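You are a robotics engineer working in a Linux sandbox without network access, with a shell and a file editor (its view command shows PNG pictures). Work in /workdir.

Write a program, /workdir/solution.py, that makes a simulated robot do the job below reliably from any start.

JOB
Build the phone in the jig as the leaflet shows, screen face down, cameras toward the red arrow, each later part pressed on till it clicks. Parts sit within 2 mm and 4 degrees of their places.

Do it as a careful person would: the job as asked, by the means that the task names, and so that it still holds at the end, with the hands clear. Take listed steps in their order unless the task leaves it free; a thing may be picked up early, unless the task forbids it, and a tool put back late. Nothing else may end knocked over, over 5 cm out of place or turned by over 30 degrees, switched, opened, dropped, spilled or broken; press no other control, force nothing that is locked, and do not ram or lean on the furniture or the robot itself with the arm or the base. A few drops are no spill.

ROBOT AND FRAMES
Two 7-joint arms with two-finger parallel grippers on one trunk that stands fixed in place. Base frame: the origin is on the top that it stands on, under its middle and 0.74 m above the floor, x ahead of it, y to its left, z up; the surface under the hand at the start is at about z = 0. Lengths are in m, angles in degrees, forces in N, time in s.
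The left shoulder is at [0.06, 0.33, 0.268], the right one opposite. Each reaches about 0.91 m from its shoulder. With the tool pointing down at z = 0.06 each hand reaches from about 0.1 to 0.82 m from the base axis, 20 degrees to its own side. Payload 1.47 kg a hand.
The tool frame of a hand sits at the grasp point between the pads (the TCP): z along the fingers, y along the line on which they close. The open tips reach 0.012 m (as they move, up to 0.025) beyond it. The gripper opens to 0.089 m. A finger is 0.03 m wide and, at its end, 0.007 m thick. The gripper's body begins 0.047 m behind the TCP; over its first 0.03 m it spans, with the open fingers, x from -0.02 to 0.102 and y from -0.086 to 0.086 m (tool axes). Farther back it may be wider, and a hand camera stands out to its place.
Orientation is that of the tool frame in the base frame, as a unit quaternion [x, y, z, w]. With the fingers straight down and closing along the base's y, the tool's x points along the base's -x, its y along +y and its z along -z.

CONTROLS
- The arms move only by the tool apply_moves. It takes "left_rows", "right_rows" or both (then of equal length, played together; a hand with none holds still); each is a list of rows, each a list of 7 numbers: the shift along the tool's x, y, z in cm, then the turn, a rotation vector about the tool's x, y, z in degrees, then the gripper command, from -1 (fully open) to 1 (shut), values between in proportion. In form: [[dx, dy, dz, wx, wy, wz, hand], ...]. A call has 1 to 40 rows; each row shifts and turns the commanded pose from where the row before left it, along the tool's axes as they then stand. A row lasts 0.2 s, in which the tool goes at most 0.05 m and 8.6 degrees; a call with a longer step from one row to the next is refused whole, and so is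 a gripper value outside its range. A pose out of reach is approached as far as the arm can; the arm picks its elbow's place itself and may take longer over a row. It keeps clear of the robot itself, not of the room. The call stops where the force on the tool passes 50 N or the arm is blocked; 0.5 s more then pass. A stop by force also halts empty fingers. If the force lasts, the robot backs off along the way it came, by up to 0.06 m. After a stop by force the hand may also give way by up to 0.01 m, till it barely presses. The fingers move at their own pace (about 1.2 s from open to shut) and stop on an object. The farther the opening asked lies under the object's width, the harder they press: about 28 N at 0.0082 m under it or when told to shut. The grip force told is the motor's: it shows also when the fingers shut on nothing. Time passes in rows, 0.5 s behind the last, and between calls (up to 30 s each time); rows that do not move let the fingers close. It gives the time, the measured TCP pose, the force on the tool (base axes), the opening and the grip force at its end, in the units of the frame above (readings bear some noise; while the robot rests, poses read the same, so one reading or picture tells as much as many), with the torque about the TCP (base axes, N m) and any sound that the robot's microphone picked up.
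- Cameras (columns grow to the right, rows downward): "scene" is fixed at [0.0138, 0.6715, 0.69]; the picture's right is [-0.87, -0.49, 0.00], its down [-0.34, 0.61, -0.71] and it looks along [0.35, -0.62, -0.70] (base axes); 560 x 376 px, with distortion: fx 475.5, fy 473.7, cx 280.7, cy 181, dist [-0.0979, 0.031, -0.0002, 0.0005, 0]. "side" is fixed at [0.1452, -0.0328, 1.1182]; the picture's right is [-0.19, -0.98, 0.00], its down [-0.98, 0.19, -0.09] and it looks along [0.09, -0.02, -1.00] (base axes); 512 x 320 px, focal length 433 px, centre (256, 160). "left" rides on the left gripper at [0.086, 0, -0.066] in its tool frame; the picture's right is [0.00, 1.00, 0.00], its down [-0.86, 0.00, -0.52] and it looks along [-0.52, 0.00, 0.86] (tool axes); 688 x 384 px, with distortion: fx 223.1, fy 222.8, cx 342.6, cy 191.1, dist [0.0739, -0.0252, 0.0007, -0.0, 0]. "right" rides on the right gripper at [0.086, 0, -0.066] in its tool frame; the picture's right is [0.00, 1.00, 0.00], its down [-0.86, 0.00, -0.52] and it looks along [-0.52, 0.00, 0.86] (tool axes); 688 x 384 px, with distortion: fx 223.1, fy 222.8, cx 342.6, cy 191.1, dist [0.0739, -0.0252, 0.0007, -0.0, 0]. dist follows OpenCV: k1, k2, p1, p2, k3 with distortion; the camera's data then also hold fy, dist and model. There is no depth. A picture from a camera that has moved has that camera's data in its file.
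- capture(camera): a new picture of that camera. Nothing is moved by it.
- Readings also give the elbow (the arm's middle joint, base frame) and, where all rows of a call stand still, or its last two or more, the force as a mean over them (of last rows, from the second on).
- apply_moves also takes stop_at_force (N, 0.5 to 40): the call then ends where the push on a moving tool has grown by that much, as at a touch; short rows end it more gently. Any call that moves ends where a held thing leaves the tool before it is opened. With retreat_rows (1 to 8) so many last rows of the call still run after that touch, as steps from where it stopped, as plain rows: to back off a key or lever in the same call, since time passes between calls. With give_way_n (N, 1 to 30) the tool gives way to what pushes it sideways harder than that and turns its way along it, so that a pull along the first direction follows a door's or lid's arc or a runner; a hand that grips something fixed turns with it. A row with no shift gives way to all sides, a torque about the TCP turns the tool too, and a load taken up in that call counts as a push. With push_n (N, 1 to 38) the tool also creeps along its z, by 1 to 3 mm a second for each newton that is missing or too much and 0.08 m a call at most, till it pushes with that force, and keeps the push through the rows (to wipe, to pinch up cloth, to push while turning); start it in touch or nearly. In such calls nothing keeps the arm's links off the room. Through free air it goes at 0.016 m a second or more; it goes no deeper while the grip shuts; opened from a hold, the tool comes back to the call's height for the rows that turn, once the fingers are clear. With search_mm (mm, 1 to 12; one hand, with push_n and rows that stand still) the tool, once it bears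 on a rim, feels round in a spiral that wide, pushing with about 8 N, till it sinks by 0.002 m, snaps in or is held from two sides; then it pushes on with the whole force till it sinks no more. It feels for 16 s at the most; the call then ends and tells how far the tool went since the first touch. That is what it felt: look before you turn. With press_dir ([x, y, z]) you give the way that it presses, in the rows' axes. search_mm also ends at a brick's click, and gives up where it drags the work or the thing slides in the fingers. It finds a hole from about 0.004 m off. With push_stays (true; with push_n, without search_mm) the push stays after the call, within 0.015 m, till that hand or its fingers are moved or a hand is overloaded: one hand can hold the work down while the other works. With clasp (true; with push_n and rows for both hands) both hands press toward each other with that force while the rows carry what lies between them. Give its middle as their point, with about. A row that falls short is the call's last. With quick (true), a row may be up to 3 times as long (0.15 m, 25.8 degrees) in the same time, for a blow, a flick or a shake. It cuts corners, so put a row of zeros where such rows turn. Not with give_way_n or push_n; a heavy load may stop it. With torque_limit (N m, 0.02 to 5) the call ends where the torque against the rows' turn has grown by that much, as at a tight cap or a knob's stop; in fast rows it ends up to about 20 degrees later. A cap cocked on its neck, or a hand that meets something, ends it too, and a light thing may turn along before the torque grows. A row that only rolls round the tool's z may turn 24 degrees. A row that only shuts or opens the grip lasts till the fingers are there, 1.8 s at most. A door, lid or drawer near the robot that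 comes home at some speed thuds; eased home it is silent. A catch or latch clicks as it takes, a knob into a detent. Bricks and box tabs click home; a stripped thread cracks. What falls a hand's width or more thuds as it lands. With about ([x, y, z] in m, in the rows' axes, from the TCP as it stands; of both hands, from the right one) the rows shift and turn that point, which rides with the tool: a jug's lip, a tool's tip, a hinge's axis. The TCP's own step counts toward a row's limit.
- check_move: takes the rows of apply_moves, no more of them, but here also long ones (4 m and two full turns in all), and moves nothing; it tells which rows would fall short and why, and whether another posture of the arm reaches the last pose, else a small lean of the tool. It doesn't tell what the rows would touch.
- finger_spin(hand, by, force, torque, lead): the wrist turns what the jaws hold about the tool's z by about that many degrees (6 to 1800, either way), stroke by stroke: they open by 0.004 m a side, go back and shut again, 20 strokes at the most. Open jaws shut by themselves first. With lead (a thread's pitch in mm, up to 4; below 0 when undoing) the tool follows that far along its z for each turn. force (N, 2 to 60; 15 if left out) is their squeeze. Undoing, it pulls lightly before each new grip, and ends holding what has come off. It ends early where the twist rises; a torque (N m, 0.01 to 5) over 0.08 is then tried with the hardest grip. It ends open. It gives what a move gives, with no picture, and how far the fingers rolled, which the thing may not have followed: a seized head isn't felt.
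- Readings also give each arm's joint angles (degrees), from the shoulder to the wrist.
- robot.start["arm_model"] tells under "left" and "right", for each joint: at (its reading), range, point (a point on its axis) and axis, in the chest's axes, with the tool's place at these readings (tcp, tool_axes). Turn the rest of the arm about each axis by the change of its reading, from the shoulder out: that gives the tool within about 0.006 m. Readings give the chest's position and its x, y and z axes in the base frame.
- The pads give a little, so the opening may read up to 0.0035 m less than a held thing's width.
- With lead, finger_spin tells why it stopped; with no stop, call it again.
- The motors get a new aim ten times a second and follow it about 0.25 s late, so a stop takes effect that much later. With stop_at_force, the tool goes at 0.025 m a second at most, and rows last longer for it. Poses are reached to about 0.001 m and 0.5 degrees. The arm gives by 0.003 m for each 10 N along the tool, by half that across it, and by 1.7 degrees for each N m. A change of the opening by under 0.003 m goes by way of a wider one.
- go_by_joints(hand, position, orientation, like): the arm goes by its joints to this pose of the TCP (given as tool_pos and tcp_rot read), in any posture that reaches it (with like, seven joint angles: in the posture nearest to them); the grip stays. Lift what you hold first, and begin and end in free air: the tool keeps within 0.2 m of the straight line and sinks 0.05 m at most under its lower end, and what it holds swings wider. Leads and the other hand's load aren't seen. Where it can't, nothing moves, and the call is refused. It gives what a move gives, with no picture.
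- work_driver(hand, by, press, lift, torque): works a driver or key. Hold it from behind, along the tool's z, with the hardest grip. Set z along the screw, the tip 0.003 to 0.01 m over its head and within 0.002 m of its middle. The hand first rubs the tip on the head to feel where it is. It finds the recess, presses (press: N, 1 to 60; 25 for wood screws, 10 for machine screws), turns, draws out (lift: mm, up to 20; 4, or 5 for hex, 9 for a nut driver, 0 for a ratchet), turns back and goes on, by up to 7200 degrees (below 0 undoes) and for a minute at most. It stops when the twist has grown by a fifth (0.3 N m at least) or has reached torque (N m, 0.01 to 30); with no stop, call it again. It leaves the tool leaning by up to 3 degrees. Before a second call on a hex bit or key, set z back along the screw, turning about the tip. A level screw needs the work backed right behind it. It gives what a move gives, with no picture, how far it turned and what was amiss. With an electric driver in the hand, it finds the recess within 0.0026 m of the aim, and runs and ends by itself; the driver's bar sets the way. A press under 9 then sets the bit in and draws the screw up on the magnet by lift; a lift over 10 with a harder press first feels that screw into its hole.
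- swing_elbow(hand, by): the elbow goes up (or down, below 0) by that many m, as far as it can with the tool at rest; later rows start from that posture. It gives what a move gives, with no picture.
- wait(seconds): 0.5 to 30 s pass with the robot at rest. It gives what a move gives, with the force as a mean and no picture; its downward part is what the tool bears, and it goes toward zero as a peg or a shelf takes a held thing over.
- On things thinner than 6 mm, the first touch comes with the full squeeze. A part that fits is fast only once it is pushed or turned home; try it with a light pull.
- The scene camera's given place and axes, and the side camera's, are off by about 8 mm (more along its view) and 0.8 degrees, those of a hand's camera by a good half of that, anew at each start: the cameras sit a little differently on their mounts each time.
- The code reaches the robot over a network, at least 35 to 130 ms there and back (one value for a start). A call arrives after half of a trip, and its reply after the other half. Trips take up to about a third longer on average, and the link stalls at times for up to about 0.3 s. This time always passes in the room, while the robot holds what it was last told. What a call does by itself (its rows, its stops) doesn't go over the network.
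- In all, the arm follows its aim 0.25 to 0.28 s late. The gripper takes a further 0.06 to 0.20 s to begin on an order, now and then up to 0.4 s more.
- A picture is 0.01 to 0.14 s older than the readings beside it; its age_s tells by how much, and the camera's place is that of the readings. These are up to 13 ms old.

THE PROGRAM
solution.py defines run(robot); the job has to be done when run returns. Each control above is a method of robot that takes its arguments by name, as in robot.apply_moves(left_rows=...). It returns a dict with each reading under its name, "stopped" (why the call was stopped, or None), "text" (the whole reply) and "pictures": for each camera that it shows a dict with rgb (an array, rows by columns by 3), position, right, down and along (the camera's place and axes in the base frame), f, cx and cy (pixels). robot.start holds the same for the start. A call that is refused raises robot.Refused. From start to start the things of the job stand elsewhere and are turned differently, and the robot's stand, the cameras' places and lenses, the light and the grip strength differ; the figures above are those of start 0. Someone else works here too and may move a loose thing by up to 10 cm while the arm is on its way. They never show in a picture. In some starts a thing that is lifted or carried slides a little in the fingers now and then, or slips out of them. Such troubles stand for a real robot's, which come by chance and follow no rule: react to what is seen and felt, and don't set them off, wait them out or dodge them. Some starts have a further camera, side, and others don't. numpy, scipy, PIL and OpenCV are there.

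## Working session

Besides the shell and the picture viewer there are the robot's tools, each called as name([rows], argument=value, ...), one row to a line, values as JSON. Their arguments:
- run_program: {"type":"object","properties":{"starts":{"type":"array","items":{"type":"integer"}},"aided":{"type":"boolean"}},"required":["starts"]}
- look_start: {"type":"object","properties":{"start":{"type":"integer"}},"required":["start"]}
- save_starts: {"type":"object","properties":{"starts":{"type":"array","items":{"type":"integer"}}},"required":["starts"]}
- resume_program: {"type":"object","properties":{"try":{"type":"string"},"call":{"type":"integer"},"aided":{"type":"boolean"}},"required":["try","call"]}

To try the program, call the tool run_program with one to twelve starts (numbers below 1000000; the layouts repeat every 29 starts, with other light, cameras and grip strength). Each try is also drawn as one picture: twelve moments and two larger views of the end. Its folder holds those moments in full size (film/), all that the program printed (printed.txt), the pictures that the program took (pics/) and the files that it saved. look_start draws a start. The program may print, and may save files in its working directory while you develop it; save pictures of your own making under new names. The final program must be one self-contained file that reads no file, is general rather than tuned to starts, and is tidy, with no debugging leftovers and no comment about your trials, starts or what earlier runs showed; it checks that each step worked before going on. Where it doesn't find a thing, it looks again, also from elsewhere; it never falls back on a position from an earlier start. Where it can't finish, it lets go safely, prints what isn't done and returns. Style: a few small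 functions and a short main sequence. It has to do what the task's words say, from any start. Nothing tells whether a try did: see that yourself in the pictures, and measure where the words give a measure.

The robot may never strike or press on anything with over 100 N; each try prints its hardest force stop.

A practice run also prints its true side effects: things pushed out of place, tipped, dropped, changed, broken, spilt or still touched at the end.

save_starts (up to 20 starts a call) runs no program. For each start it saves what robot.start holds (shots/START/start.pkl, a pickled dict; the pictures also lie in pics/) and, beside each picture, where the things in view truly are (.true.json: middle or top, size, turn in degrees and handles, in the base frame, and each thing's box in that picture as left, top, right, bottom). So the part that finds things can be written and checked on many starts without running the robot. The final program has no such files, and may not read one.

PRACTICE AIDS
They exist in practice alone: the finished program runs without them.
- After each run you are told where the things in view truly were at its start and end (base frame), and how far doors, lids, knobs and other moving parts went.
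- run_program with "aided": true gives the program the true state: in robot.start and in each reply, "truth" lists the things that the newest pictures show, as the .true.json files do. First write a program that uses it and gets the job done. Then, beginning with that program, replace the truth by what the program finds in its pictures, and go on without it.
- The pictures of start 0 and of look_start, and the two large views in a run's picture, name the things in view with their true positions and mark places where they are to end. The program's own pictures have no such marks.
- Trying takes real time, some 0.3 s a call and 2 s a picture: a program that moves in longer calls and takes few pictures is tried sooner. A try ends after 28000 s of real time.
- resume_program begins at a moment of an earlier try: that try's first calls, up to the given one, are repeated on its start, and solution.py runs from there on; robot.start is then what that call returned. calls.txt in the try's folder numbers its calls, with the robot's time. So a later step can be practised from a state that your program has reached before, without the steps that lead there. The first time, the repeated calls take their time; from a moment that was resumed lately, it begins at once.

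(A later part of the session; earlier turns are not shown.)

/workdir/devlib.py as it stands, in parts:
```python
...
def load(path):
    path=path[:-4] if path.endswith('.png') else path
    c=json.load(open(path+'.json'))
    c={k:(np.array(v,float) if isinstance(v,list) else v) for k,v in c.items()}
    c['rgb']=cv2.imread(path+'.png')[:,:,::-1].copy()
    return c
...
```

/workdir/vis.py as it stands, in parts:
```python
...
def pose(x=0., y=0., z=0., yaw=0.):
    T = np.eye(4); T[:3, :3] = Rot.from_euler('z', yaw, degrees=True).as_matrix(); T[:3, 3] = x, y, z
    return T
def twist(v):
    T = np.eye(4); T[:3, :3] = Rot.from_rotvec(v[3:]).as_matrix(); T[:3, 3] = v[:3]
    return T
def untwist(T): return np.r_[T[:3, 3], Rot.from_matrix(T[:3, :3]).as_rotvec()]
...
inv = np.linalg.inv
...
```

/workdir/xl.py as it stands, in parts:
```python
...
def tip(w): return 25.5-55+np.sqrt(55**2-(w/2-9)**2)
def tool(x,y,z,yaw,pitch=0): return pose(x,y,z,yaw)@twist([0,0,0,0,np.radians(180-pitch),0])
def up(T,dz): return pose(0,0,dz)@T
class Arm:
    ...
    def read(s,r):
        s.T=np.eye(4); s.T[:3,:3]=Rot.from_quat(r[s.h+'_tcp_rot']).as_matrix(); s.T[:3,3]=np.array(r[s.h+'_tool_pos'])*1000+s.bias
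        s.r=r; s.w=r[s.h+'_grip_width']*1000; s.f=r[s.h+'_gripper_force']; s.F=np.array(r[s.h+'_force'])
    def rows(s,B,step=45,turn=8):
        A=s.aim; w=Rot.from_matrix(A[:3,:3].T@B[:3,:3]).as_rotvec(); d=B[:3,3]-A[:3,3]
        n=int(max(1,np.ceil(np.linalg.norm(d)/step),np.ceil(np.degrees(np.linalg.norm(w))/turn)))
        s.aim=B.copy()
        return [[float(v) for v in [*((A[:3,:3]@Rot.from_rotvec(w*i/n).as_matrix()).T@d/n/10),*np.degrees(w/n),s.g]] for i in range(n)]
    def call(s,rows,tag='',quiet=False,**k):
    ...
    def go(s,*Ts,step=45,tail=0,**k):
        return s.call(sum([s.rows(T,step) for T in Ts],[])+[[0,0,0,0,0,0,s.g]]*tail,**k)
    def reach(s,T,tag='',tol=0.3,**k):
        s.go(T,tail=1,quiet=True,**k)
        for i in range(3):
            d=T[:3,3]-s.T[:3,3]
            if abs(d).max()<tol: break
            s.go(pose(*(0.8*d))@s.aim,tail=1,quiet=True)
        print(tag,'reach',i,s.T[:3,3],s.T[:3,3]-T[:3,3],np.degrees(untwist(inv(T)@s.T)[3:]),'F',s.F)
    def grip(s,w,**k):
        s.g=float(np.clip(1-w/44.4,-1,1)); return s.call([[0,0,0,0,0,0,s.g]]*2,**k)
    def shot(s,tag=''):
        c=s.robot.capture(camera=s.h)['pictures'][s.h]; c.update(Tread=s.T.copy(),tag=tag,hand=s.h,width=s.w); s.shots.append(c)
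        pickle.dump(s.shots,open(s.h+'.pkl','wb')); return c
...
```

View /workdir/v/a.png

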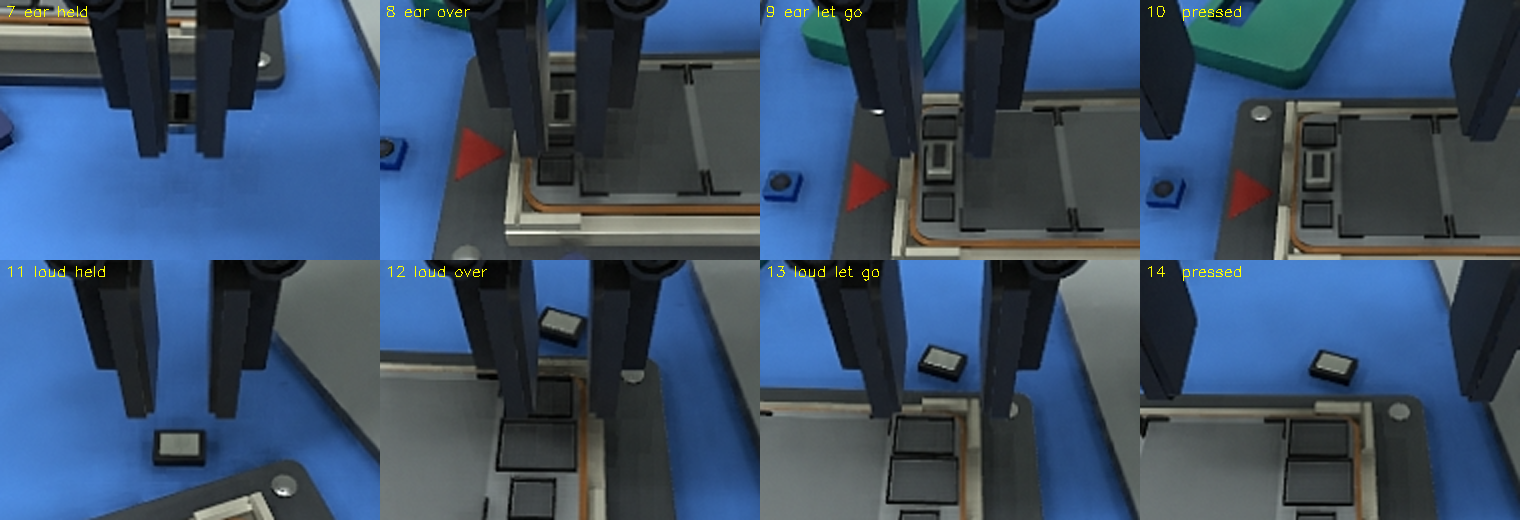

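View /workdir/v/b.png

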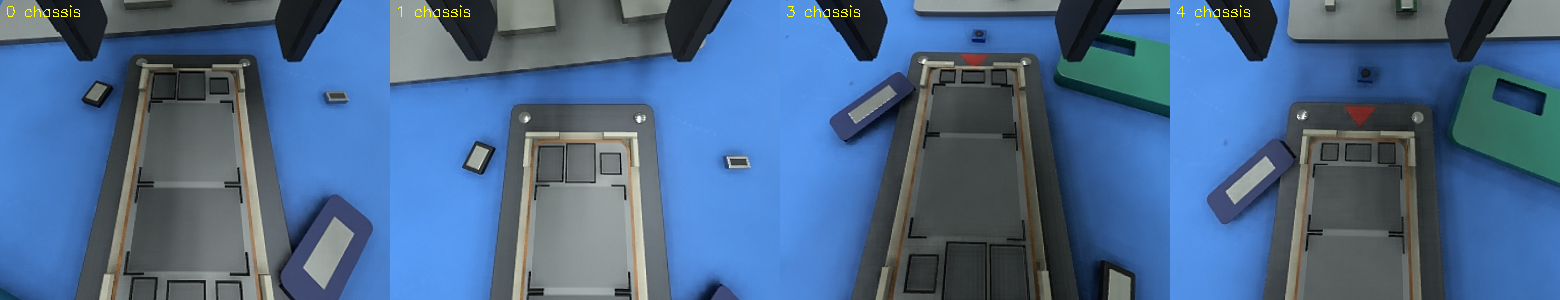

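```bash
cd /workdir; cut -c1-150 runs/011_start13/calls.txt | sed -n 24,45p; ls runs/011_start13
```

```text
24 28.5 s apply_moves
25 29.5 s apply_moves
26 29.5 s capture
27 31.3 s apply_moves
28 32.3 s apply_moves
29 33.8 s apply_moves
30 35.3 s apply_moves
31 36.9 s apply_moves
32 38.5 s apply_moves
33 40.0 s apply_moves
34 41.6 s apply_moves
35 43.1 s apply_moves
36 44.3 s apply_moves
37 46.3 s apply_moves
38 46.3 s capture
39 47.7 s apply_moves
40 48.6 s apply_moves
41 48.7 s capture
42 49.7 s apply_moves
43 49.7 s capture
44 53.0 s apply_moves
45 53.0 s capture
calls.txt
film
film.png
pics
printed.txt
right.pkl
solution.py
```

```bash
cd /workdir; cat >> xl.py <<'E'
def tell(A,names):
    r=A.robot.capture(camera=A.h)
    for t in r.get('truth',[]):
        if any(n in t['name'] for n in names): print('      T',t['name'],np.array(t['centre'])*1000,t['yaw'],t['tilt'],t['foot_top_z'])
E
cat > solution.py <<'E'
import sys; sys.path.insert(0,'/workdir')
from xl import *
def run(robot):
    J,X=pickle.load(open('/workdir/cal13.pkl','rb'))
    A=Arm(robot,'right'); N=['chassis','ear']; tell(A,N)
    def pr(P,forces,yaw):
        T=P@tool(0,0,tip(0),yaw); A.grip(0,quiet=True); A.go(up(T,25),up(T,5),quiet=True)
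        A.go(up(T,-3),step=1,stop_at_force=1.5,tag='touch')
        for f in forces: A.call([[0,0,0,0,0,0,A.g]]*5,push_n=f,tag='push%g'%f)
        A.go(up(T,25),step=15,tag='up'); A.grip(70,quiet=True); r=robot.wait(seconds=5); print([l for l in r['text'].split('\n') if 'heard' in l]); tell(A,N)
    pr(J@pose(-52.8,0,21.7),[2,3,4,5,6,7,8,10,13],90)
    pr(J@pose(0,0,17.7),[3,6,10],90)
    pr(J@pose(-52.8,0,21.7),[4,8,12,20],90)
    pr(J@pose(48,0,19.2),[4,8,12,20],90)
E
```

```text
(no output)
```

resume_program(try="011_start13", call=68, aided=true)

```text
start 13: the program ran to its end; ended at 167 s after 49 calls; force stops 0; side effects: none; picture: runs/012_start13/film.png
truly, at the start (base frame, m): touch screen middle [0.269, -0.166, 0.014], turned -83.0 degrees; phone chassis middle [0.358, -0.155, 0.015], turned -83.0 degrees; headphone socket middle [0.286, 0.309, 0.016], turned -89.0 degrees; earpiece middle [0.216, -0.02, 0.002], turned 91.0 degrees; port board middle [0.344, 0.195, 0.015], turned -89.0 degrees; loudspeaker middle [0.379, -0.023, 0.002], turned -110.0 degrees; mainboard middle [0.283, -0.282, 0.015], turned -83.0 degrees; wide camera middle [0.125, 0.233, 0.002], turned 162.0 degrees; zoom camera middle [0.316, 0.14, 0.002], turned -94.0 degrees; chip shield middle [0.4, 0.196, 0.015], turned -89.0 degrees; card reader middle [0.454, 0.313, 0.015], turned -89.0 degrees; pouch battery middle [0.372, -0.271, 0.016], turned -83.0 degrees; board cover middle [0.607, -0.27, 0.004], turned -177.0 degrees; speaker cover middle [0.25, 0.067, 0.006], turned -46.0 degrees; back shell middle [0.437, 0.098, 0.006], turned -21.0 degrees; camera bezel middle [0.455, 0.255, 0.015], turned -89.0 degrees
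truly, at the end (base frame, m): touch screen middle [0.313, 0.03, 0.015], turned -90.0 degrees; phone chassis middle [0.313, 0.03, 0.018], turned -90.0 degrees; headphone socket middle [0.286, 0.309, 0.016], turned -89.0 degrees; earpiece middle [0.313, 0.083, 0.02], turned 90.0 degrees; port board middle [0.344, 0.195, 0.015], turned -89.0 degrees; loudspeaker middle [0.379, -0.023, 0.002], turned -110.0 degrees; mainboard middle [0.283, -0.282, 0.015], turned -83.0 degrees; wide camera middle [0.125, 0.233, 0.002], turned 162.0 degrees; zoom camera middle [0.316, 0.14, 0.002], turned -94.0 degrees; chip shield middle [0.4, 0.196, 0.015], turned -89.0 degrees; card reader middle [0.454, 0.313, 0.015], turned -89.0 degrees; pouch battery middle [0.372, -0.271, 0.016], turned -83.0 degrees; board cover middle [0.607, -0.27, 0.004], turned -177.0 degrees; speaker cover middle [0.25, 0.067, 0.006], turned -46.0 degrees; back shell middle [0.437, 0.098, 0.006], turned -21.0 degrees; camera bezel middle [0.455, 0.255, 0.015], turned -89.0 degrees
.0 f 22  
push13 at [314.7  84.8  46. ] e [1.64 2.61 3.5 ] F [-0.2 -1.7 13. ] M [0.0, 0.02, 0.02] w 0.0 f 22  
up at [313.4  81.9  69.3] e [ 0.34 -0.29 -2.16] F [0.2 0.  0.6] M [0.03, -0.02, 0.0] w 0.0 f 22  
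[]
      T phone chassis [314.  31.  18.] -90.0 0 [0.017, 0.02]
      T earpiece [314.  84.  20.] 90.0 0 [0.018, 0.022]
touch at [314.   29.8  42.2] e [0.97 0.41 2.74] F [-0.4 -0.4  0.2] M [-0.04, 0.02, -0.01] w 0.4 f 22 STOP ['heard: snap']
push3 at [314.   29.8  42.1] e [ 0.97  0.41 -0.1 ] F [-0.8 -0.6  3.5] M [-0.04, 0.01, 0.02] w 0.4 f 21  
push6 at [314.   29.8  42. ] e [0.97 0.41 0.98] F [-1.1 -2.   6.1] M [0.0, 0.09, 0.01] w 0.4 f 22  
push10 at [314.   29.9  41.9] e [0.97 0.51 2.06] F [-2.  -3.2  8.3] M [-0.09, 0.08, -0.01] w 0.4 f 22  
up at [314.5  28.7  68.8] e [ 1.47 -0.69  1.34] F [ 0.1  0.3 -0.7] M [-0.04, -0.02, 0.03] w 0.4 f 17  
[]
      T phone chassis [313.  30.  18.] -90.0 0 [0.017, 0.02]
      T earpiece [313.  83.  20.] 90.0 0 [0.018, 0.022]
touch at [313.7  82.9  46.8] e [0.64 0.71 3.34] F [0.8 0.5 1.3] M [0.0, -0.01, 0.0] w 0.0 f 22 STOP 
push4 at [313.8  83.1  46.6] e [ 0.74  0.91 -0.2 ] F [-0.9  0.6  3.9] M [-0.01, 0.02, -0.06] w 0.0 f 22  
push8 at [314.3  83.7  46.1] e [1.24 1.51 0.94] F [-1.1 -2.3  9.5] M [0.01, 0.0, 0.0] w 0.0 f 22  ['heard: pop']
push12 at [315.1  84.7  45.7] e [2.04 2.51 2.48] F [ 0.  -0.9 10.9] M [-0.03, 0.05, 0.01] w 0.0 f 22  
push20 at [315.4  84.9  45.7] e [2.34 2.71 4.32] F [-1.4 -5.2 18.7] M [-0.11, 0.05, 0.03] w 0.0 f 22  
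up at [313.7  83.1  68.8] e [ 0.64  0.91 -2.66] F [ 0.5 -0.5 -0.7] M [0.01, -0.04, 0.03] w 0.0 f 22  
[]
      T phone chassis [314.  31.  18.] -90.0 0 [0.017, 0.02]
      T earpiece [314.  84.  20.] 90.0 0 [0.018, 0.022]
touch at [314.8 -19.1  44.2] e [ 1.79 -0.49  3.24] F [-0.5 -1.2  0.7] M [-0.02, 0.01, -0.03] w 0.1 f 22 STOP ['heard: snap']
push4 at [314.8 -19.   44.1] e [ 1.79 -0.39 -0.1 ] F [-0.7 -1.4  3. ] M [-0.03, 0.06, -0.01] w 0.1 f 22  
push8 at [314.8 -19.   44.1] e [ 1.79 -0.39  1.44] F [-2.5 -3.   5.7] M [-0.04, 0.04, -0.01] w 0.1 f 22  
push12 at [314.8 -18.9  44. ] e [ 1.79 -0.29  2.78] F [-3.4 -3.8 11.9] M [-0.1, 0.1, -0.03] w 0.1 f 22  
push20 at [314.8 -18.9  44. ] e [ 1.79 -0.29  4.32] F [-5.7 -6.2 18.7] M [-0.13, 0.16, -0.04] w 0.1 f 22  
up at [313.6 -18.3  71. ] e [0.59 0.31 2.04] F [-1.  -1.   0.3] M [-0.02, 0.01, -0.05] w 0.1 f 21  
[]
      T phone chassis [313.  30.  18.] -90.0 0 [0.017, 0.02]
      T earpiece [313.  83.  20.] 90.0 0 [0.018, 0.022]
```

```bash
cd /workdir; head -14 runs/012_start13/printed.txt | cut -c1-170; cat xl.py | sed -n 1,45p | cut -c1-220
```

```text
      T phone chassis [313.  30.  18.] -90.0 0 [0.017, 0.02]
      T earpiece [313.  83.  21.] 90.0 0 [0.019, 0.024]
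touch at [314.   82.5  46.9] e [0.94 0.31 3.44] F [-0.5  0.5 -0.5] M [0.01, -0.05, -0.01] w 0.0 f 23 STOP ['heard: snap']
push2 at [313.3  82.7  46.6] e [ 0.24  0.51 -0.3 ] F [-0.2  0.1  2.9] M [0.0, 0.02, -0.01] w 0.0 f 22  
push3 at [313.3  82.8  46.5] e [0.24 0.61 0.62] F [-0.6 -0.3  3.8] M [0.0, 0.01, 0.01] w 0.0 f 22  
push4 at [313.4  83.   46.4] e [0.34 0.81 0.98] F [-1.7 -1.5  5.9] M [-0.04, 0.01, 0.02] w 0.0 f 22  
push5 at [313.5  83.2  46.4] e [0.44 1.01 1.44] F [-0.2 -0.2  5.3] M [0.0, 0.0, -0.05] w 0.0 f 22  
push6 at [313.7  83.2  46.5] e [0.64 1.01 1.9 ] F [-1.1  0.4  5.1] M [0.01, 0.03, 0.04] w 0.0 f 22  
push7 at [313.8  83.2  46.4] e [0.74 1.01 2.06] F [-0.7 -1.   6. ] M [-0.04, 0.01, 0.01] w 0.0 f 22  
push8 at [314.1  83.4  45.9] e [1.04 1.21 2.02] F [-0.5  0.2  8. ] M [0.01, 0.03, -0.02] w 0.0 f 22  ['heard: pop']
push10 at [314.3  84.   46.1] e [1.24 1.81 3.08] F [-0.1 -1.9 11.5] M [-0.02, 0.04, -0.02] w 0.0 f 22  
push13 at [314.7  84.8  46. ] e [1.64 2.61 3.5 ] F [-0.2 -1.7 13. ] M [0.0, 0.02, 0.02] w 0.0 f 22  
up at [313.4  81.9  69.3] e [ 0.34 -0.29 -2.16] F [0.2 0.  0.6] M [0.03, -0.02, 0.0] w 0.0 f 22  
[]
import numpy as np, time, os, sys, pickle, re
from vis import *
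np.set_printoptions(suppress=True,linewidth=200,precision=2)
NOM=np.eye(4); NOM[:3,:3]=Rot.from_rotvec(np.radians([-24.42,-24.40,87.55])).as_matrix(); NOM[:3,3]=86.4,0,-66.3
FLIP=twist([0,0,0,0,np.pi,0])
def tip(w): return 25.5-55+np.sqrt(55**2-(w/2-9)**2)
def tool(x,y,z,yaw,pitch=0): return pose(x,y,z,yaw)@twist([0,0,0,0,np.radians(180-pitch),0])
def up(T,dz): return pose(0,0,dz)@T
class Arm:
    def __init__(s,robot,h,bias=(0,0,0)):
        s.robot,s.h=robot,h; s.bias=np.array(bias,float); s.read(robot.start); s.aim=s.T.copy(); s.shots=[]; s.g=1-s.w/44.4 if s.f<5 else 1.; s.g=float(np.clip(s.g,-1,1))
    def read(s,r):
        s.T=np.eye(4); s.T[:3,:3]=Rot.from_quat(r[s.h+'_tcp_rot']).as_matrix(); s.T[:3,3]=np.array(r[s.h+'_tool_pos'])*1000+s.bias
        s.r=r; s.w=r[s.h+'_grip_width']*1000; s.f=r[s.h+'_gripper_force']; s.F=np.array(r[s.h+'_force'])
    def rows(s,B,step=45,turn=8):
        A=s.aim; w=Rot.from_matrix(A[:3,:3].T@B[:3,:3]).as_rotvec(); d=B[:3,3]-A[:3,3]
        n=int(max(1,np.ceil(np.linalg.norm(d)/step),np.ceil(np.degrees(np.linalg.norm(w))/turn)))
        s.aim=B.copy()
        return [[float(v) for v in [*((A[:3,:3]@Rot.from_rotvec(w*i/n).as_matrix()).T@d/n/10),*np.degrees(w/n),s.g]] for i in range(n)]
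    def call(s,rows,tag='',quiet=False,**k):
        while len(rows)>40:
            s.robot.apply_moves(**{s.h+'_rows':rows[:40]}); rows=rows[40:]
        r=s.robot.apply_moves(**{s.h+'_rows':rows},**k); s.read(r)
        e=s.T[:3,3]-s.aim[:3,3]
        if not quiet: print(tag,'at',s.T[:3,3],'e',e,'F',s.F,'M',r[s.h+'_torque'],'w %.1f f %.0f'%(s.w,s.f),'STOP' if r['stopped'] else '',[l[:170] for l in r['text'].split('\n') if not re.match('(left|right)(_| joints a
        if r['stopped'] or 'push_n' in k: s.aim[2,3]=s.T[2,3]-(k.get('push_n',0)*0.36)
        if r['stopped'] and 'as much as was asked' not in r['stopped']: s.aim=s.T.copy()
        return r
    def go(s,*Ts,step=45,tail=0,**k):
        return s.call(sum([s.rows(T,step) for T in Ts],[])+[[0,0,0,0,0,0,s.g]]*tail,**k)
    def reach(s,T,tag='',tol=0.3,**k):
        s.go(T,tail=1,quiet=True,**k)
        for i in range(3):
            d=T[:3,3]-s.T[:3,3]
            if abs(d).max()<tol: break
            s.go(pose(*(0.8*d))@s.aim,tail=1,quiet=True)
        print(tag,'reach',i,s.T[:3,3],s.T[:3,3]-T[:3,3],np.degrees(untwist(inv(T)@s.T)[3:]),'F',s.F)
    def grip(s,w,**k):
        s.g=float(np.clip(1-w/44.4,-1,1)); return s.call([[0,0,0,0,0,0,s.g]]*2,**k)
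    def shot(s,tag=''):
        c=s.robot.capture(camera=s.h)['pictures'][s.h]; c.update(Tread=s.T.copy(),tag=tag,hand=s.h,width=s.w); s.shots.append(c)
        pickle.dump(s.shots,open(s.h+'.pkl','wb')); return c
def pick(A,P,w,ztip,yaw=0,sq=5,dx=0,tag='',clear=8):
    G=P@pose(0,0,0,yaw)@tool(dx,0,ztip+tip(w),0); A.g=float(1-(w+clear)/44.4)
    A.go(up(A.aim,max(0,80-A.aim[2,3])),up(G,80-G[2,3]),up(G,15),quiet=True); A.go(G,step=8,tail=1,quiet=True); A.grip(w-sq,tag=tag+' shut'); G=A.T.copy(); A.go(up(A.aim,10),step=8,quiet=True); A.go(up(A.aim,25),quiet=Tr
```

```bash
cd /workdir; cat > solution.py <<'E'
import sys; sys.path.insert(0,'/workdir')
from xl import *
def run(robot):
    A=Arm(robot,'right'); O=Arm(robot,'left'); O.go(tool(360,560,400,20),quiet=True)
    A.go(tool(430,-60,150,-90),quiet=True); A.grip(10,quiet=True)
    for pitch in (0,3,10,20,0,-3,-10,-20,-30,-45,-60,-70,0):
        s=np.sign(pitch); T=tool(430,-40,0,-90,pitch)@pose(-15*s,0,-tip(10))
        A.go(up(T,15),up(T,4),quiet=True); A.go(up(T,-5),step=1,stop_at_force=1.5,quiet=True); z0=A.T[2,3]
        A.call([[0,0,0,0,0,0,A.g]]*4,push_n=3,quiet=True)
        print(pitch,'z %.2f %.2f'%(z0,A.T[2,3]),'true pitch %.2f'%np.degrees(np.arcsin(-A.T[2,0])),A.F,A.r['right_torque'],A.r['right_joint angles'])
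        A.go(up(T,15),quiet=True)
    for w in (0,20,35,48,58):
        A.grip(w,quiet=True); T=tool(430,-40,tip(w),-90); A.go(up(T,3),quiet=True); A.go(up(T,-5),step=1,stop_at_force=1.5,quiet=True); A.call([[0,0,0,0,0,0,A.g]]*4,push_n=3,quiet=True)
        print(w,A.w,A.T[2,3],round(tip(A.w),2),A.F); A.go(up(T,15),quiet=True)
    A.grip(30,quiet=True); A.go(tool(430,-40,100,-90),quiet=True); A.shot(); A.grip(88,quiet=True); A.shot()
E
```

```text
(no output)
```

run_program(starts=[13])

```text
start 13: the program ran to its end; ended at 107 s after 85 calls; force stops 0; side effects: none; picture: runs/013_start13/film.png
truly, at the start (base frame, m): touch screen middle [0.269, -0.166, 0.014], turned -83.0 degrees; phone chassis middle [0.358, -0.155, 0.015], turned -83.0 degrees; headphone socket middle [0.286, 0.309, 0.016], turned -89.0 degrees; earpiece middle [0.216, -0.02, 0.002], turned 91.0 degrees; port board middle [0.344, 0.195, 0.015], turned -89.0 degrees; loudspeaker middle [0.379, -0.023, 0.002], turned -110.0 degrees; mainboard middle [0.283, -0.282, 0.015], turned -83.0 degrees; wide camera middle [0.125, 0.233, 0.002], turned 162.0 degrees; zoom camera middle [0.316, 0.14, 0.002], turned -94.0 degrees; chip shield middle [0.4, 0.196, 0.015], turned -89.0 degrees; card reader middle [0.454, 0.313, 0.015], turned -89.0 degrees; pouch battery middle [0.372, -0.271, 0.016], turned -83.0 degrees; board cover middle [0.607, -0.27, 0.004], turned -177.0 degrees; speaker cover middle [0.25, 0.067, 0.006], turned -46.0 degrees; back shell middle [0.437, 0.098, 0.006], turned -21.0 degrees; camera bezel middle [0.455, 0.255, 0.015], turned -89.0 degrees
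truly, at the end (base frame, m): touch screen middle [0.269, -0.166, 0.014], turned -83.0 degrees; phone chassis middle [0.358, -0.155, 0.015], turned -83.0 degrees; headphone socket middle [0.286, 0.309, 0.016], turned -89.0 degrees; earpiece middle [0.216, -0.02, 0.002], turned 91.0 degrees; port board middle [0.344, 0.195, 0.015], turned -89.0 degrees; loudspeaker middle [0.379, -0.023, 0.002], turned -110.0 degrees; mainboard middle [0.283, -0.282, 0.015], turned -83.0 degrees; wide camera middle [0.125, 0.233, 0.002], turned 162.0 degrees; zoom camera middle [0.316, 0.14, 0.002], turned -94.0 degrees; chip shield middle [0.4, 0.196, 0.015], turned -89.0 degrees; card reader middle [0.454, 0.313, 0.015], turned -89.0 degrees; pouch battery middle [0.373, -0.271, 0.016], turned -83.0 degrees; board cover middle [0.607, -0.27, 0.004], turned -177.0 degrees; speaker cover middle [0.25, 0.067, 0.006], turned -46.0 degrees; back shell middle [0.437, 0.098, 0.006], turned -21.0 degrees; camera bezel middle [0.455, 0.255, 0.015], turned -89.0 degrees
0 z 25.00 25.10 true pitch -0.08 [-0.7 -0.2  5.1] [-0.04, 0.01, -0.01] [31.8, 20.5, 6.1, 128.3, -4.0, 31.4, -49.1]
3 z 25.90 25.80 true pitch 2.68 [-1.9 -1.9  4.3] [0.01, 0.0, -0.01] [32.3, 19.9, 5.0, 128.6, -6.9, 33.5, -47.3]
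10 z 27.50 27.50 true pitch 9.99 [-1.3  0.4  3.1] [0.04, 0.07, -0.01] [36.5, 22.3, 3.3, 123.3, -13.5, 41.6, -39.7]
20 z 28.70 28.60 true pitch 19.71 [ 0. -1.  5.] [-0.01, 0.03, 0.01] [41.3, 27.0, 2.2, 115.2, -19.3, 53.1, -33.0]
0 z 25.20 25.20 true pitch 0.24 [ 0.3 -0.2  2.8] [0.06, 0.05, -0.01] [30.4, 20.6, 7.5, 128.1, -5.2, 31.8, -48.2]
-3 z 25.80 25.70 true pitch -2.75 [-1.5 -0.5  4.4] [-0.08, 0.07, 0.01] [29.2, 20.9, 9.3, 128.4, -2.5, 29.1, -50.0]
-10 z 27.40 27.30 true pitch -9.82 [-0.4  0.   3. ] [-0.08, -0.01, -0.02] [22.3, 19.5, 14.8, 132.5, 8.0, 23.2, -61.5]
-20 z 28.80 28.80 true pitch -20.03 [-0.3 -0.9  2.2] [-0.04, 0.03, -0.05] [8.9, 19.4, 26.8, 136.6, 28.7, 16.7, -83.2]
-30 z 29.20 29.20 true pitch -29.90 [-1.   0.5  3.7] [-0.02, 0.02, 0.0] [-6.4, 22.2, 40.4, 137.7, 51.0, 14.8, -108.4]
-45 z 28.30 28.30 true pitch -44.90 [ 0.1 -2.5  2.9] [-0.03, -0.03, -0.04] [-23.7, 29.8, 51.3, 137.1, 73.3, 19.7, -139.3]
-60 z 25.80 25.70 true pitch -59.73 [-0.3 -1.5  3.7] [0.01, 0.01, 0.0] [-32.9, 38.7, 51.2, 136.2, 79.4, 30.2, -156.5]
-70 z 28.10 28.50 true pitch -69.31 [ 1.7 -2.7  4.2] [-0.46, -0.03, 0.06] [-37.0, 44.6, 49.5, 135.1, 78.5, 37.9, -162.4]
0 z 25.20 25.20 true pitch 0.16 [-1.3 -1.4  4.6] [0.04, 0.05, 0.06] [30.3, 20.9, 8.1, 127.8, -5.7, 31.7, -47.4]
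0 0.0 24.2 24.76 [-1.8  0.1  2.7]
20 19.900000000000002 25.1 25.49 [-1.5 -0.7  2.8]
35 35.1 24.6 24.83 [-1.7 -1.7  3.2]
48 48.5 23.0 23.34 [-0.5 -0.9  3.9]
58 58.3 21.3 21.68 [-0.9 -1.3  1.9]
```

```bash
cd /workdir; cat >> xl.py <<'E'
def corner(P,w,z,yaw,pitch):
    s=np.sign(pitch); return P@tool(0,0,z,yaw,pitch)@pose(-15*s,0,-tip(w)+0.3)
E
cat > solution.py <<'E'
import sys; sys.path.insert(0,'/workdir')
from xl import *
def run(robot):
    A=Arm(robot,'left'); A.go(tool(330,140,150,0),quiet=True); A.grip(17,quiet=True)
    P=pose(316,140,0,-4); w=11
    A.go(P@tool(-40,0,30,0),quiet=True); A.go(P@tool(-40,0,20,0),step=1,stop_at_force=1.5,quiet=True); A.call([[0,0,0,0,0,0,A.g]]*4,push_n=3,quiet=True); print('table',A.T[2,3]-tip(17)+.3); A.go(P@tool(-40,0,50,0),quiet=True)
    for pitch in (0,-30,-50):
      for p in (0.4,1.0,1.5,2.0,2.5,3.0):
        G=corner(P,w,p,0,pitch); A.go(up(G,15),quiet=True); A.go(G,step=5,tail=1,quiet=True); z=A.T[2,3]-G[2,3]+p
        A.grip(w-5,quiet=True); a=(A.w,A.f,A.F[2],A.T[2,3]-G[2,3]+p); A.go(up(G,8),step=4,quiet=True); b=(A.w,A.f); A.shot('%d %.1f'%(pitch,z))
        print(pitch,'p %.1f'%z,np.array(a),np.array(b)); A.go(up(G,0.2),step=4,quiet=True); A.grip(17,quiet=True); A.go(up(G,15),quiet=True)
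        if b[1]<5: break
E
```

```text
(no output)
```

run_program(starts=[13])

```text
start 13: the program ran to its end; ended at 33 s after 30 calls; force stops 0; side effects: none; picture: runs/014_start13/film.png
truly, at the start (base frame, m): touch screen middle [0.269, -0.166, 0.014], turned -83.0 degrees; phone chassis middle [0.358, -0.155, 0.015], turned -83.0 degrees; headphone socket middle [0.286, 0.309, 0.016], turned -89.0 degrees; earpiece middle [0.216, -0.02, 0.002], turned 91.0 degrees; port board middle [0.344, 0.195, 0.015], turned -89.0 degrees; loudspeaker middle [0.379, -0.023, 0.002], turned -110.0 degrees; mainboard middle [0.283, -0.282, 0.015], turned -83.0 degrees; wide camera middle [0.125, 0.233, 0.002], turned 162.0 degrees; zoom camera middle [0.316, 0.14, 0.002], turned -94.0 degrees; chip shield middle [0.4, 0.196, 0.015], turned -89.0 degrees; card reader middle [0.454, 0.313, 0.015], turned -89.0 degrees; pouch battery middle [0.372, -0.271, 0.016], turned -83.0 degrees; board cover middle [0.607, -0.27, 0.004], turned -177.0 degrees; speaker cover middle [0.25, 0.067, 0.006], turned -46.0 degrees; back shell middle [0.437, 0.098, 0.006], turned -21.0 degrees; camera bezel middle [0.455, 0.255, 0.015], turned -89.0 degrees
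truly, at the end (base frame, m): touch screen middle [0.269, -0.166, 0.014], turned -83.0 degrees; phone chassis middle [0.358, -0.155, 0.015], turned -83.0 degrees; headphone socket middle [0.286, 0.309, 0.016], turned -89.0 degrees; earpiece middle [0.216, -0.02, 0.002], turned 91.0 degrees; selfie camera middle [0.085, 0.132, 0.002], turned -160.0 degrees; port board middle [0.344, 0.195, 0.015], turned -89.0 degrees; loudspeaker middle [0.379, -0.023, 0.002], turned -110.0 degrees; vibration motor middle [0.14, 0.048, 0.002], turned 66.0 degrees; mainboard middle [0.283, -0.282, 0.015], turned -83.0 degrees; wide camera middle [0.125, 0.233, 0.002], turned 162.0 degrees; zoom camera middle [0.345, 0.146, 0.002], turned -94.0 degrees; chip shield middle [0.4, 0.196, 0.015], turned -89.0 degrees; card reader middle [0.454, 0.313, 0.015], turned -89.0 degrees; pouch battery middle [0.372, -0.271, 0.016], turned -83.0 degrees; board cover middle [0.607, -0.27, 0.004], turned -177.0 degrees; speaker cover middle [0.25, 0.067, 0.006], turned -46.0 degrees
table 0.3022727742318409
0 p 1.2 [ 5.2   0.1  -0.7   1.21] [5.2 0.1]
-30 p 0.1 [6.7  0.1  0.6  0.07] [6.7 0.1]
-50 p 2.3 [ 5.1   0.   -0.3   1.28] [5.1 0.1]
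```

```bash
cd /workdir; cat > solution.py <<'E'
import sys; sys.path.insert(0,'/workdir')
from xl import *
def run(robot):
    A=Arm(robot,'left'); A.go(tool(330,140,150,0),quiet=True); A.grip(17,quiet=True)
    Z=[[0,0,0,0,0,0,A.g]]
    def e(T): return ' '.join('%4.1f'%v for v in A.T[:3,3]-T[:3,3])
    for T in (tool(330,100,60,0),tool(300,30,60,90,-30)):
        A.go(up(T,20),quiet=True); A.go(T,quiet=True); o=[e(T)]
        for i in range(7): A.call(Z,quiet=True); o.append(e(T))
        print('still1',' | '.join(o)); o=[]
        for i in range(5): A.call(Z*8,quiet=True); o.append(e(T))
        print('still8',' | '.join(o)); o=[]
        for i in range(3): A.read(robot.wait(seconds=1)); o.append(e(T))
        print('wait',' | '.join(o))
        for step in (10,2,0.5):
            o=[]
            for i in range(5): A.go(up(T,10),quiet=True); A.go(T,step=step,quiet=True); o.append(e(T))
            print('step',step,' | '.join(o))
        o=[]
        for i in range(8): A.go(up(A.aim,-0.3),quiet=True); o.append(e(T))
        print('creep',' | '.join(o))
        o=[]
        for i in range(8): A.go(pose(0.3)@A.aim,quiet=True); o.append(e(T))
        print('creepx',' | '.join(o))
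E
```

```text
(no output)
```

run_program(starts=[13])

```text
start 13: the program ran to its end; ended at 168 s after 128 calls; force stops 0; side effects: none; picture: runs/015_start13/film.png
truly, at the start (base frame, m): touch screen middle [0.269, -0.166, 0.014], turned -83.0 degrees; phone chassis middle [0.358, -0.155, 0.015], turned -83.0 degrees; headphone socket middle [0.286, 0.309, 0.016], turned -89.0 degrees; earpiece middle [0.216, -0.02, 0.002], turned 91.0 degrees; port board middle [0.344, 0.195, 0.015], turned -89.0 degrees; loudspeaker middle [0.379, -0.023, 0.002], turned -110.0 degrees; mainboard middle [0.283, -0.282, 0.015], turned -83.0 degrees; wide camera middle [0.125, 0.233, 0.002], turned 162.0 degrees; zoom camera middle [0.316, 0.14, 0.002], turned -94.0 degrees; chip shield middle [0.4, 0.196, 0.015], turned -89.0 degrees; card reader middle [0.454, 0.313, 0.015], turned -89.0 degrees; pouch battery middle [0.372, -0.271, 0.016], turned -83.0 degrees; board cover middle [0.607, -0.27, 0.004], turned -177.0 degrees; speaker cover middle [0.25, 0.067, 0.006], turned -46.0 degrees; back shell middle [0.437, 0.098, 0.006], turned -21.0 degrees; camera bezel middle [0.455, 0.255, 0.015], turned -89.0 degrees
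truly, at the end (base frame, m): touch screen middle [0.269, -0.166, 0.014], turned -83.0 degrees; phone chassis middle [0.358, -0.155, 0.015], turned -83.0 degrees; headphone socket middle [0.286, 0.309, 0.016], turned -89.0 degrees; earpiece middle [0.216, -0.02, 0.002], turned 91.0 degrees; port board middle [0.344, 0.195, 0.015], turned -89.0 degrees; loudspeaker middle [0.379, -0.023, 0.002], turned -110.0 degrees; mainboard middle [0.283, -0.282, 0.015], turned -83.0 degrees; wide camera middle [0.125, 0.233, 0.002], turned 162.0 degrees; zoom camera middle [0.316, 0.14, 0.002], turned -94.0 degrees; chip shield middle [0.4, 0.196, 0.015], turned -89.0 degrees; card reader middle [0.454, 0.313, 0.015], turned -89.0 degrees; pouch battery middle [0.372, -0.271, 0.016], turned -83.0 degrees; board cover middle [0.607, -0.27, 0.004], turned -177.0 degrees; speaker cover middle [0.25, 0.067, 0.006], turned -46.0 degrees; back shell middle [0.437, 0.098, 0.006], turned -21.0 degrees; camera bezel middle [0.455, 0.255, 0.015], turned -89.0 degrees
still1  0.5  0.1  0.9 |  0.4  0.2  0.8 |  0.5  0.1  0.9 |  0.5  0.1  0.9 |  0.5  0.1  0.9 |  0.5  0.1  0.9 |  0.5  0.1  0.9 |  0.5  0.1  0.9
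still8  0.5  0.1  0.9 |  0.5  0.1  0.9 |  0.5  0.1  0.9 |  0.5  0.1  0.9 |  0.5  0.1  0.9
wait  0.5  0.1  0.9 |  0.5  0.1  0.9 |  0.5  0.1  0.9
step 10 -0.1  0.5  1.0 |  0.4  0.2  0.5 | -0.3  0.6  0.6 | -0.3  0.7  0.6 | -0.2  0.7  1.0
step 2 -0.5  1.0  0.0 | -0.7  0.1 -0.2 |  0.4  0.8 -0.4 | -0.2 -1.1 -0.4 |  0.4  0.3 -0.3
step 0.5 -0.6  0.2 -0.1 |  0.1 -0.2  0.7 | -0.7  0.8  0.0 | -0.1 -0.5  0.1 | -0.3 -0.7  0.3
creep -0.2 -0.7  0.4 |  0.0 -0.5 -1.0 |  0.0 -0.5 -1.0 | -0.1 -0.5 -1.8 | -0.1 -0.5 -1.7 |  1.1 -0.2 -1.9 |  0.9 -0.2 -1.9 | -0.2 -0.4 -1.7
creepx -0.1 -0.4 -1.6 |  1.0 -0.2 -2.0 |  0.8  0.9 -3.1 |  0.8  0.7 -2.9 |  1.2 -0.3 -2.9 |  1.1 -0.2 -2.9 |  2.1  0.0 -2.7 |  2.1  0.0 -2.7
still1  0.8 -0.5 -0.3 |  0.6 -0.2 -0.2 |  0.7 -0.2 -0.2 |  0.7 -0.2 -0.2 |  0.7 -0.2 -0.2 |  0.6 -0.2 -0.2 |  0.6 -0.2 -0.2 |  0.7 -0.2 -0.2
still8  0.7 -0.2 -0.2 |  0.6 -0.2 -0.2 |  0.6 -0.2 -0.2 |  0.7 -0.2 -0.2 |  0.6 -0.2 -0.2
wait  0.6 -0.2 -0.2 |  0.7 -0.2 -0.2 |  0.6 -0.2 -0.2
step 10  0.4  0.1 -0.9 |  0.9 -0.5 -0.3 | -0.1 -0.5 -0.1 | -0.7  0.1 -0.4 | -1.1  1.0  0.1
step 2  0.0  0.2 -0.1 | -0.4 -0.4  0.1 |  0.1  0.4  0.5 | -0.3  0.3  0.5 | -0.5  0.6  0.0
step 0.5 -0.3  1.4  1.5 | -0.2  3.8  0.7 | -0.5  4.2  0.9 | -0.1  5.0  1.4 | -0.2  6.3  1.5
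creep -0.3  6.3  1.4 | -0.3  6.3  0.5 | -1.4  5.8  0.5 | -1.3  5.9  0.5 | -0.3  6.3 -0.8 | -0.3  6.2 -0.7 | -0.3  6.3 -0.7 | -0.2  6.1 -1.7
creepx -0.1  6.1 -1.6 | -0.2  6.1 -1.7 |  0.6  6.0 -1.8 |  0.7  6.0 -1.6 |  1.7  6.3 -1.6 |  1.7  6.3 -1.6 |  1.7  6.3 -1.6 |  1.7  6.3 -1.6
```

```bash
cd /workdir; python - <<'E'
s=open('xl.py').read()
a=s.index("    def rows(s"); b=s.index("    def call(s")
s=s[:a]+'''    def rows(s,B,step=45,turn=8):
        A=s.aim; w=Rot.from_matrix(A[:3,:3].T@B[:3,:3]).as_rotvec(); d=B[:3,3]-A[:3,3]
        n=int(max(1,np.ceil(np.linalg.norm(d)/step),np.ceil(np.degrees(np.linalg.norm(w))/turn))); out=[]
        for i in range(1,n+1):
            v=untwist(inv(s.aim)@pose(*d*i/n)@A@twist(np.r_[0,0,0,w*i/n]))
            r=np.r_[np.round(v[:3]/10,2),np.round(np.degrees(v[3:]),1)]
            s.aim=s.aim@twist(np.r_[r[:3]*10,np.radians(r[3:])]); out.append([float(v) for v in r]+[s.g])
        return out
'''+s[b:]
a=s.index("    def reach(s"); b=s.index("    def grip(s")
s=s[:a]+'''    def reach(s,T,tag='',tol=(.4,.4,.3),**k):
        s.go(T,tail=1,quiet=True,**k)
        for i in range(8):
            d=T[:3,3]-s.T[:3,3]
            if (abs(d)<tol).all(): break
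            s.go(pose(*(0.6*d))@s.aim,tail=1,quiet=True)
        if tag: print(tag,'reach',i,s.T[:3,3]-T[:3,3],'aim',s.aim[:3,3]-T[:3,3],np.degrees(untwist(inv(T)@s.T)[3:]))
'''+s[b:]
s+='''
def where(A,name):
    for t in A.robot.capture(camera=A.h).get('truth',[]):
        if name in t['name']: return pose(t['centre'][0]*1000,t['centre'][1]*1000,t['foot_top_z'][0]*1000,t['yaw'])
'''
open('xl.py','w').write(s)
E
cat > solution.py <<'E'
import sys; sys.path.insert(0,'/workdir')
from xl import *
def run(robot):
    A=Arm(robot,'left'); A.go(tool(330,140,150,0),quiet=True); A.grip(17,quiet=True)
    P=pose(316,140,0,-4); w=11
    A.go(P@tool(-40,0,30,0),quiet=True); A.go(P@tool(-40,0,20,0),step=1,stop_at_force=1.5,quiet=True); A.call([[0,0,0,0,0,0,A.g]]*4,push_n=3,quiet=True); b=A.T[2,3]-tip(17)+.3; print('table',b); A.go(P@tool(-40,0,50,0),quiet=True)
    A.bias[2]=-b; A.go(P@tool(25,0,50,0),quiet=True)
    for pitch in (0,-30,-50):
      for p in (0.4,1.0,1.4,1.8,2.2,2.6,3.0):
        Q=where(A,'zoom'); P=P if Q is None else Q@pose(0,0,0,90)
        G=corner(P,w,p,0,pitch); A.go(up(G,15),quiet=True); A.reach(G,step=4,tol=(.7,.7,.2),tag='  '); z=A.T[2,3]-G[2,3]+p
        A.grip(w-5,quiet=True); a=(A.w,A.f,A.F[2],A.T[2,3]-G[2,3]+p); A.go(up(A.aim,8),step=4,quiet=True); b=(A.w,A.f); A.shot('%d %.1f'%(pitch,z))
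        print(pitch,'p %.1f'%z,np.array(a),np.array(b)); A.go(up(G,0.2),step=4,quiet=True); A.grip(17,quiet=True); A.go(up(G,15),quiet=True)
        if b[1]<5: break
E
```

```text
(no output)
```

run_program(starts=[13], aided=true)

```text
start 13: the program ran to its end; ended at 270 s after 285 calls; force stops 0; side effects: none; picture: runs/016_start13/film.png
truly, at the start (base frame, m): touch screen middle [0.269, -0.166, 0.014], turned -83.0 degrees; phone chassis middle [0.358, -0.155, 0.015], turned -83.0 degrees; headphone socket middle [0.286, 0.309, 0.016], turned -89.0 degrees; earpiece middle [0.216, -0.02, 0.002], turned 91.0 degrees; port board middle [0.344, 0.195, 0.015], turned -89.0 degrees; loudspeaker middle [0.379, -0.023, 0.002], turned -110.0 degrees; mainboard middle [0.283, -0.282, 0.015], turned -83.0 degrees; wide camera middle [0.125, 0.233, 0.002], turned 162.0 degrees; zoom camera middle [0.316, 0.14, 0.002], turned -94.0 degrees; chip shield middle [0.4, 0.196, 0.015], turned -89.0 degrees; card reader middle [0.454, 0.313, 0.015], turned -89.0 degrees; pouch battery middle [0.372, -0.271, 0.016], turned -83.0 degrees; board cover middle [0.607, -0.27, 0.004], turned -177.0 degrees; speaker cover middle [0.25, 0.067, 0.006], turned -46.0 degrees; back shell middle [0.437, 0.098, 0.006], turned -21.0 degrees; camera bezel middle [0.455, 0.255, 0.015], turned -89.0 degrees
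truly, at the end (base frame, m): touch screen middle [0.269, -0.166, 0.014], turned -83.0 degrees; phone chassis middle [0.358, -0.155, 0.015], turned -83.0 degrees; headphone socket middle [0.286, 0.309, 0.016], turned -89.0 degrees; earpiece middle [0.216, -0.02, 0.002], turned 91.0 degrees; selfie camera middle [0.085, 0.132, 0.002], turned -160.0 degrees; port board middle [0.344, 0.195, 0.015], turned -89.0 degrees; loudspeaker middle [0.379, -0.023, 0.002], turned -110.0 degrees; vibration motor middle [0.14, 0.048, 0.002], turned 66.0 degrees; mainboard middle [0.283, -0.282, 0.015], turned -83.0 degrees; wide camera middle [0.125, 0.233, 0.002], turned 162.0 degrees; zoom camera middle [0.319, 0.146, 0.002], turned -90.0 degrees; chip shield middle [0.4, 0.196, 0.015], turned -89.0 degrees; card reader middle [0.454, 0.313, 0.015], turned -89.0 degrees; pouch battery middle [0.372, -0.271, 0.016], turned -83.0 degrees; board cover middle [0.607, -0.27, 0.004], turned -177.0 degrees; speaker cover middle [0.25, 0.067, 0.006], turned -46.0 degrees
table -0.2977272257681605
   reach 3 [0.4  0.1  0.01] aim [ 0.63 -0.28 -2.37] [-0.    0.   -0.22]
0 p 0.4 [11.4  14.    0.6   0.41] [11.4 13.8]
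   reach 4 [-0.1   0.2  -0.09] aim [-0.49 -0.4  -1.97] [-0.    0.   -0.22]
0 p 0.9 [11.   14.2   0.1   0.91] [11.  14.3]
   reach 3 [-0.2  -0.6   0.01] aim [-0.39 -1.02 -1.27] [0.   0.   0.06]
0 p 1.4 [11.1  14.5  -0.2   1.41] [11.1 14.8]
   reach 4 [-0.1   0.1  -0.19] aim [ 0.33 -0.35 -1.97] [0.   0.   0.06]
0 p 1.6 [10.9  14.7   0.7   1.61] [10.9 14.7]
   reach 7 [-0.4   0.   -0.59] aim [-0.17 -0.43 -1.97] [0.   0.   0.18]
0 p 1.6 [11.2  14.7  -0.1   1.51] [11.2 15.4]
   reach 1 [-0.5  -0.3   0.01] aim [-0.26  0.23 -0.87] [-0.    0.   -0.11]
0 p 2.6 [6.7  0.   2.6  4.21] [6.7 0. ]
   reach 2 [ 0.25 -0.3   0.17] aim [ 0.47  0.33 -1.48] [-0.22 -0.2  -0.06]
-30 p 0.6 [10.9  15.5  -0.2   0.57] [10.9 14.8]
   reach 7 [-0.75  0.1  -0.63] aim [-0.15 -0.97 -1.96] [-0.03  0.13  0.11]
-30 p 0.4 [11.   14.3   0.4   0.37] [11.  15.2]
   reach 7 [-0.45 -0.3   0.47] aim [-0.37 -0.97 -2.  ] [-0.03  0.13  0.11]
-30 p 1.9 [10.9  14.6  -0.5   1.97] [10.9 14.8]
   reach 4 [0.15 0.1  0.07] aim [-0.09 -0.27 -1.64] [-0.03  0.13  0.11]
-30 p 1.9 [10.7  14.4   0.1   1.97] [10.7 14.5]
   reach 2 [-0.55 -0.2  -0.13] aim [-0.28 -0.77 -1.58] [-0.03  0.27  0.11]
-30 p 2.1 [10.9  15.   -0.5   2.07] [10.9 15.1]
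   reach 7 [ 0.15  0.2  -0.43] aim [-0.2  -0.47 -1.91] [-0.03  0.27  0.11]
-30 p 2.2 [11.   14.8   0.4   2.07] [11.  14.6]
   reach 7 [0.25 0.   0.37] aim [-0.28 -0.67 -1.57] [-0.03  0.27  0.11]
-30 p 3.4 [10.   16.3   0.6   3.37] [10.  15.6]
   reach 4 [0.22 0.3  0.08] aim [-0.21 -0.77 -2.45] [-0.05  0.05  0.1 ]
-50 p 0.5 [10.9  14.5   3.8   0.38] [10.9 14.6]
   reach 3 [-0.18  0.5   0.18] aim [ 0.08  0.43 -1.37] [-0.15  0.05  0.06]
-50 p 1.2 [10.7  14.8  -0.3   1.18] [10.7 15.2]
   reach 7 [-0.28  0.2  -0.82] aim [ 0.43 -0.37 -1.87] [-0.05  0.16  0.1 ]
-50 p 0.6 [10.5  14.9  -0.2   0.48] [10.5 14.9]
   reach 6 [ 0.52  0.   -0.02] aim [ 0.45  0.23 -1.99] [-0.05  0.16  0.1 ]
-50 p 1.8 [10.7  14.5   0.7   1.68] [10.7 14.5]
   reach 1 [-0.08  0.    0.08] aim [ 0.15 -0.07 -1.  ] [0.1  0.05 0.05]
-50 p 2.3 [10.7  14.6   0.4   2.38] [10.7 14.7]
   reach 7 [ 0.42  0.8  -0.62] aim [ 0.31 -0.07 -2.  ] [0.1  0.05 0.05]
-50 p 2.0 [10.8  15.2  -0.3   1.88] [10.8 14.3]
   reach 5 [-0.08 -0.4  -0.02] aim [-0.12 -0.47 -1.58] [0.1  0.16 0.05]
-50 p 3.0 [10.9  15.3   0.7   3.08] [10.9 14.6]
```

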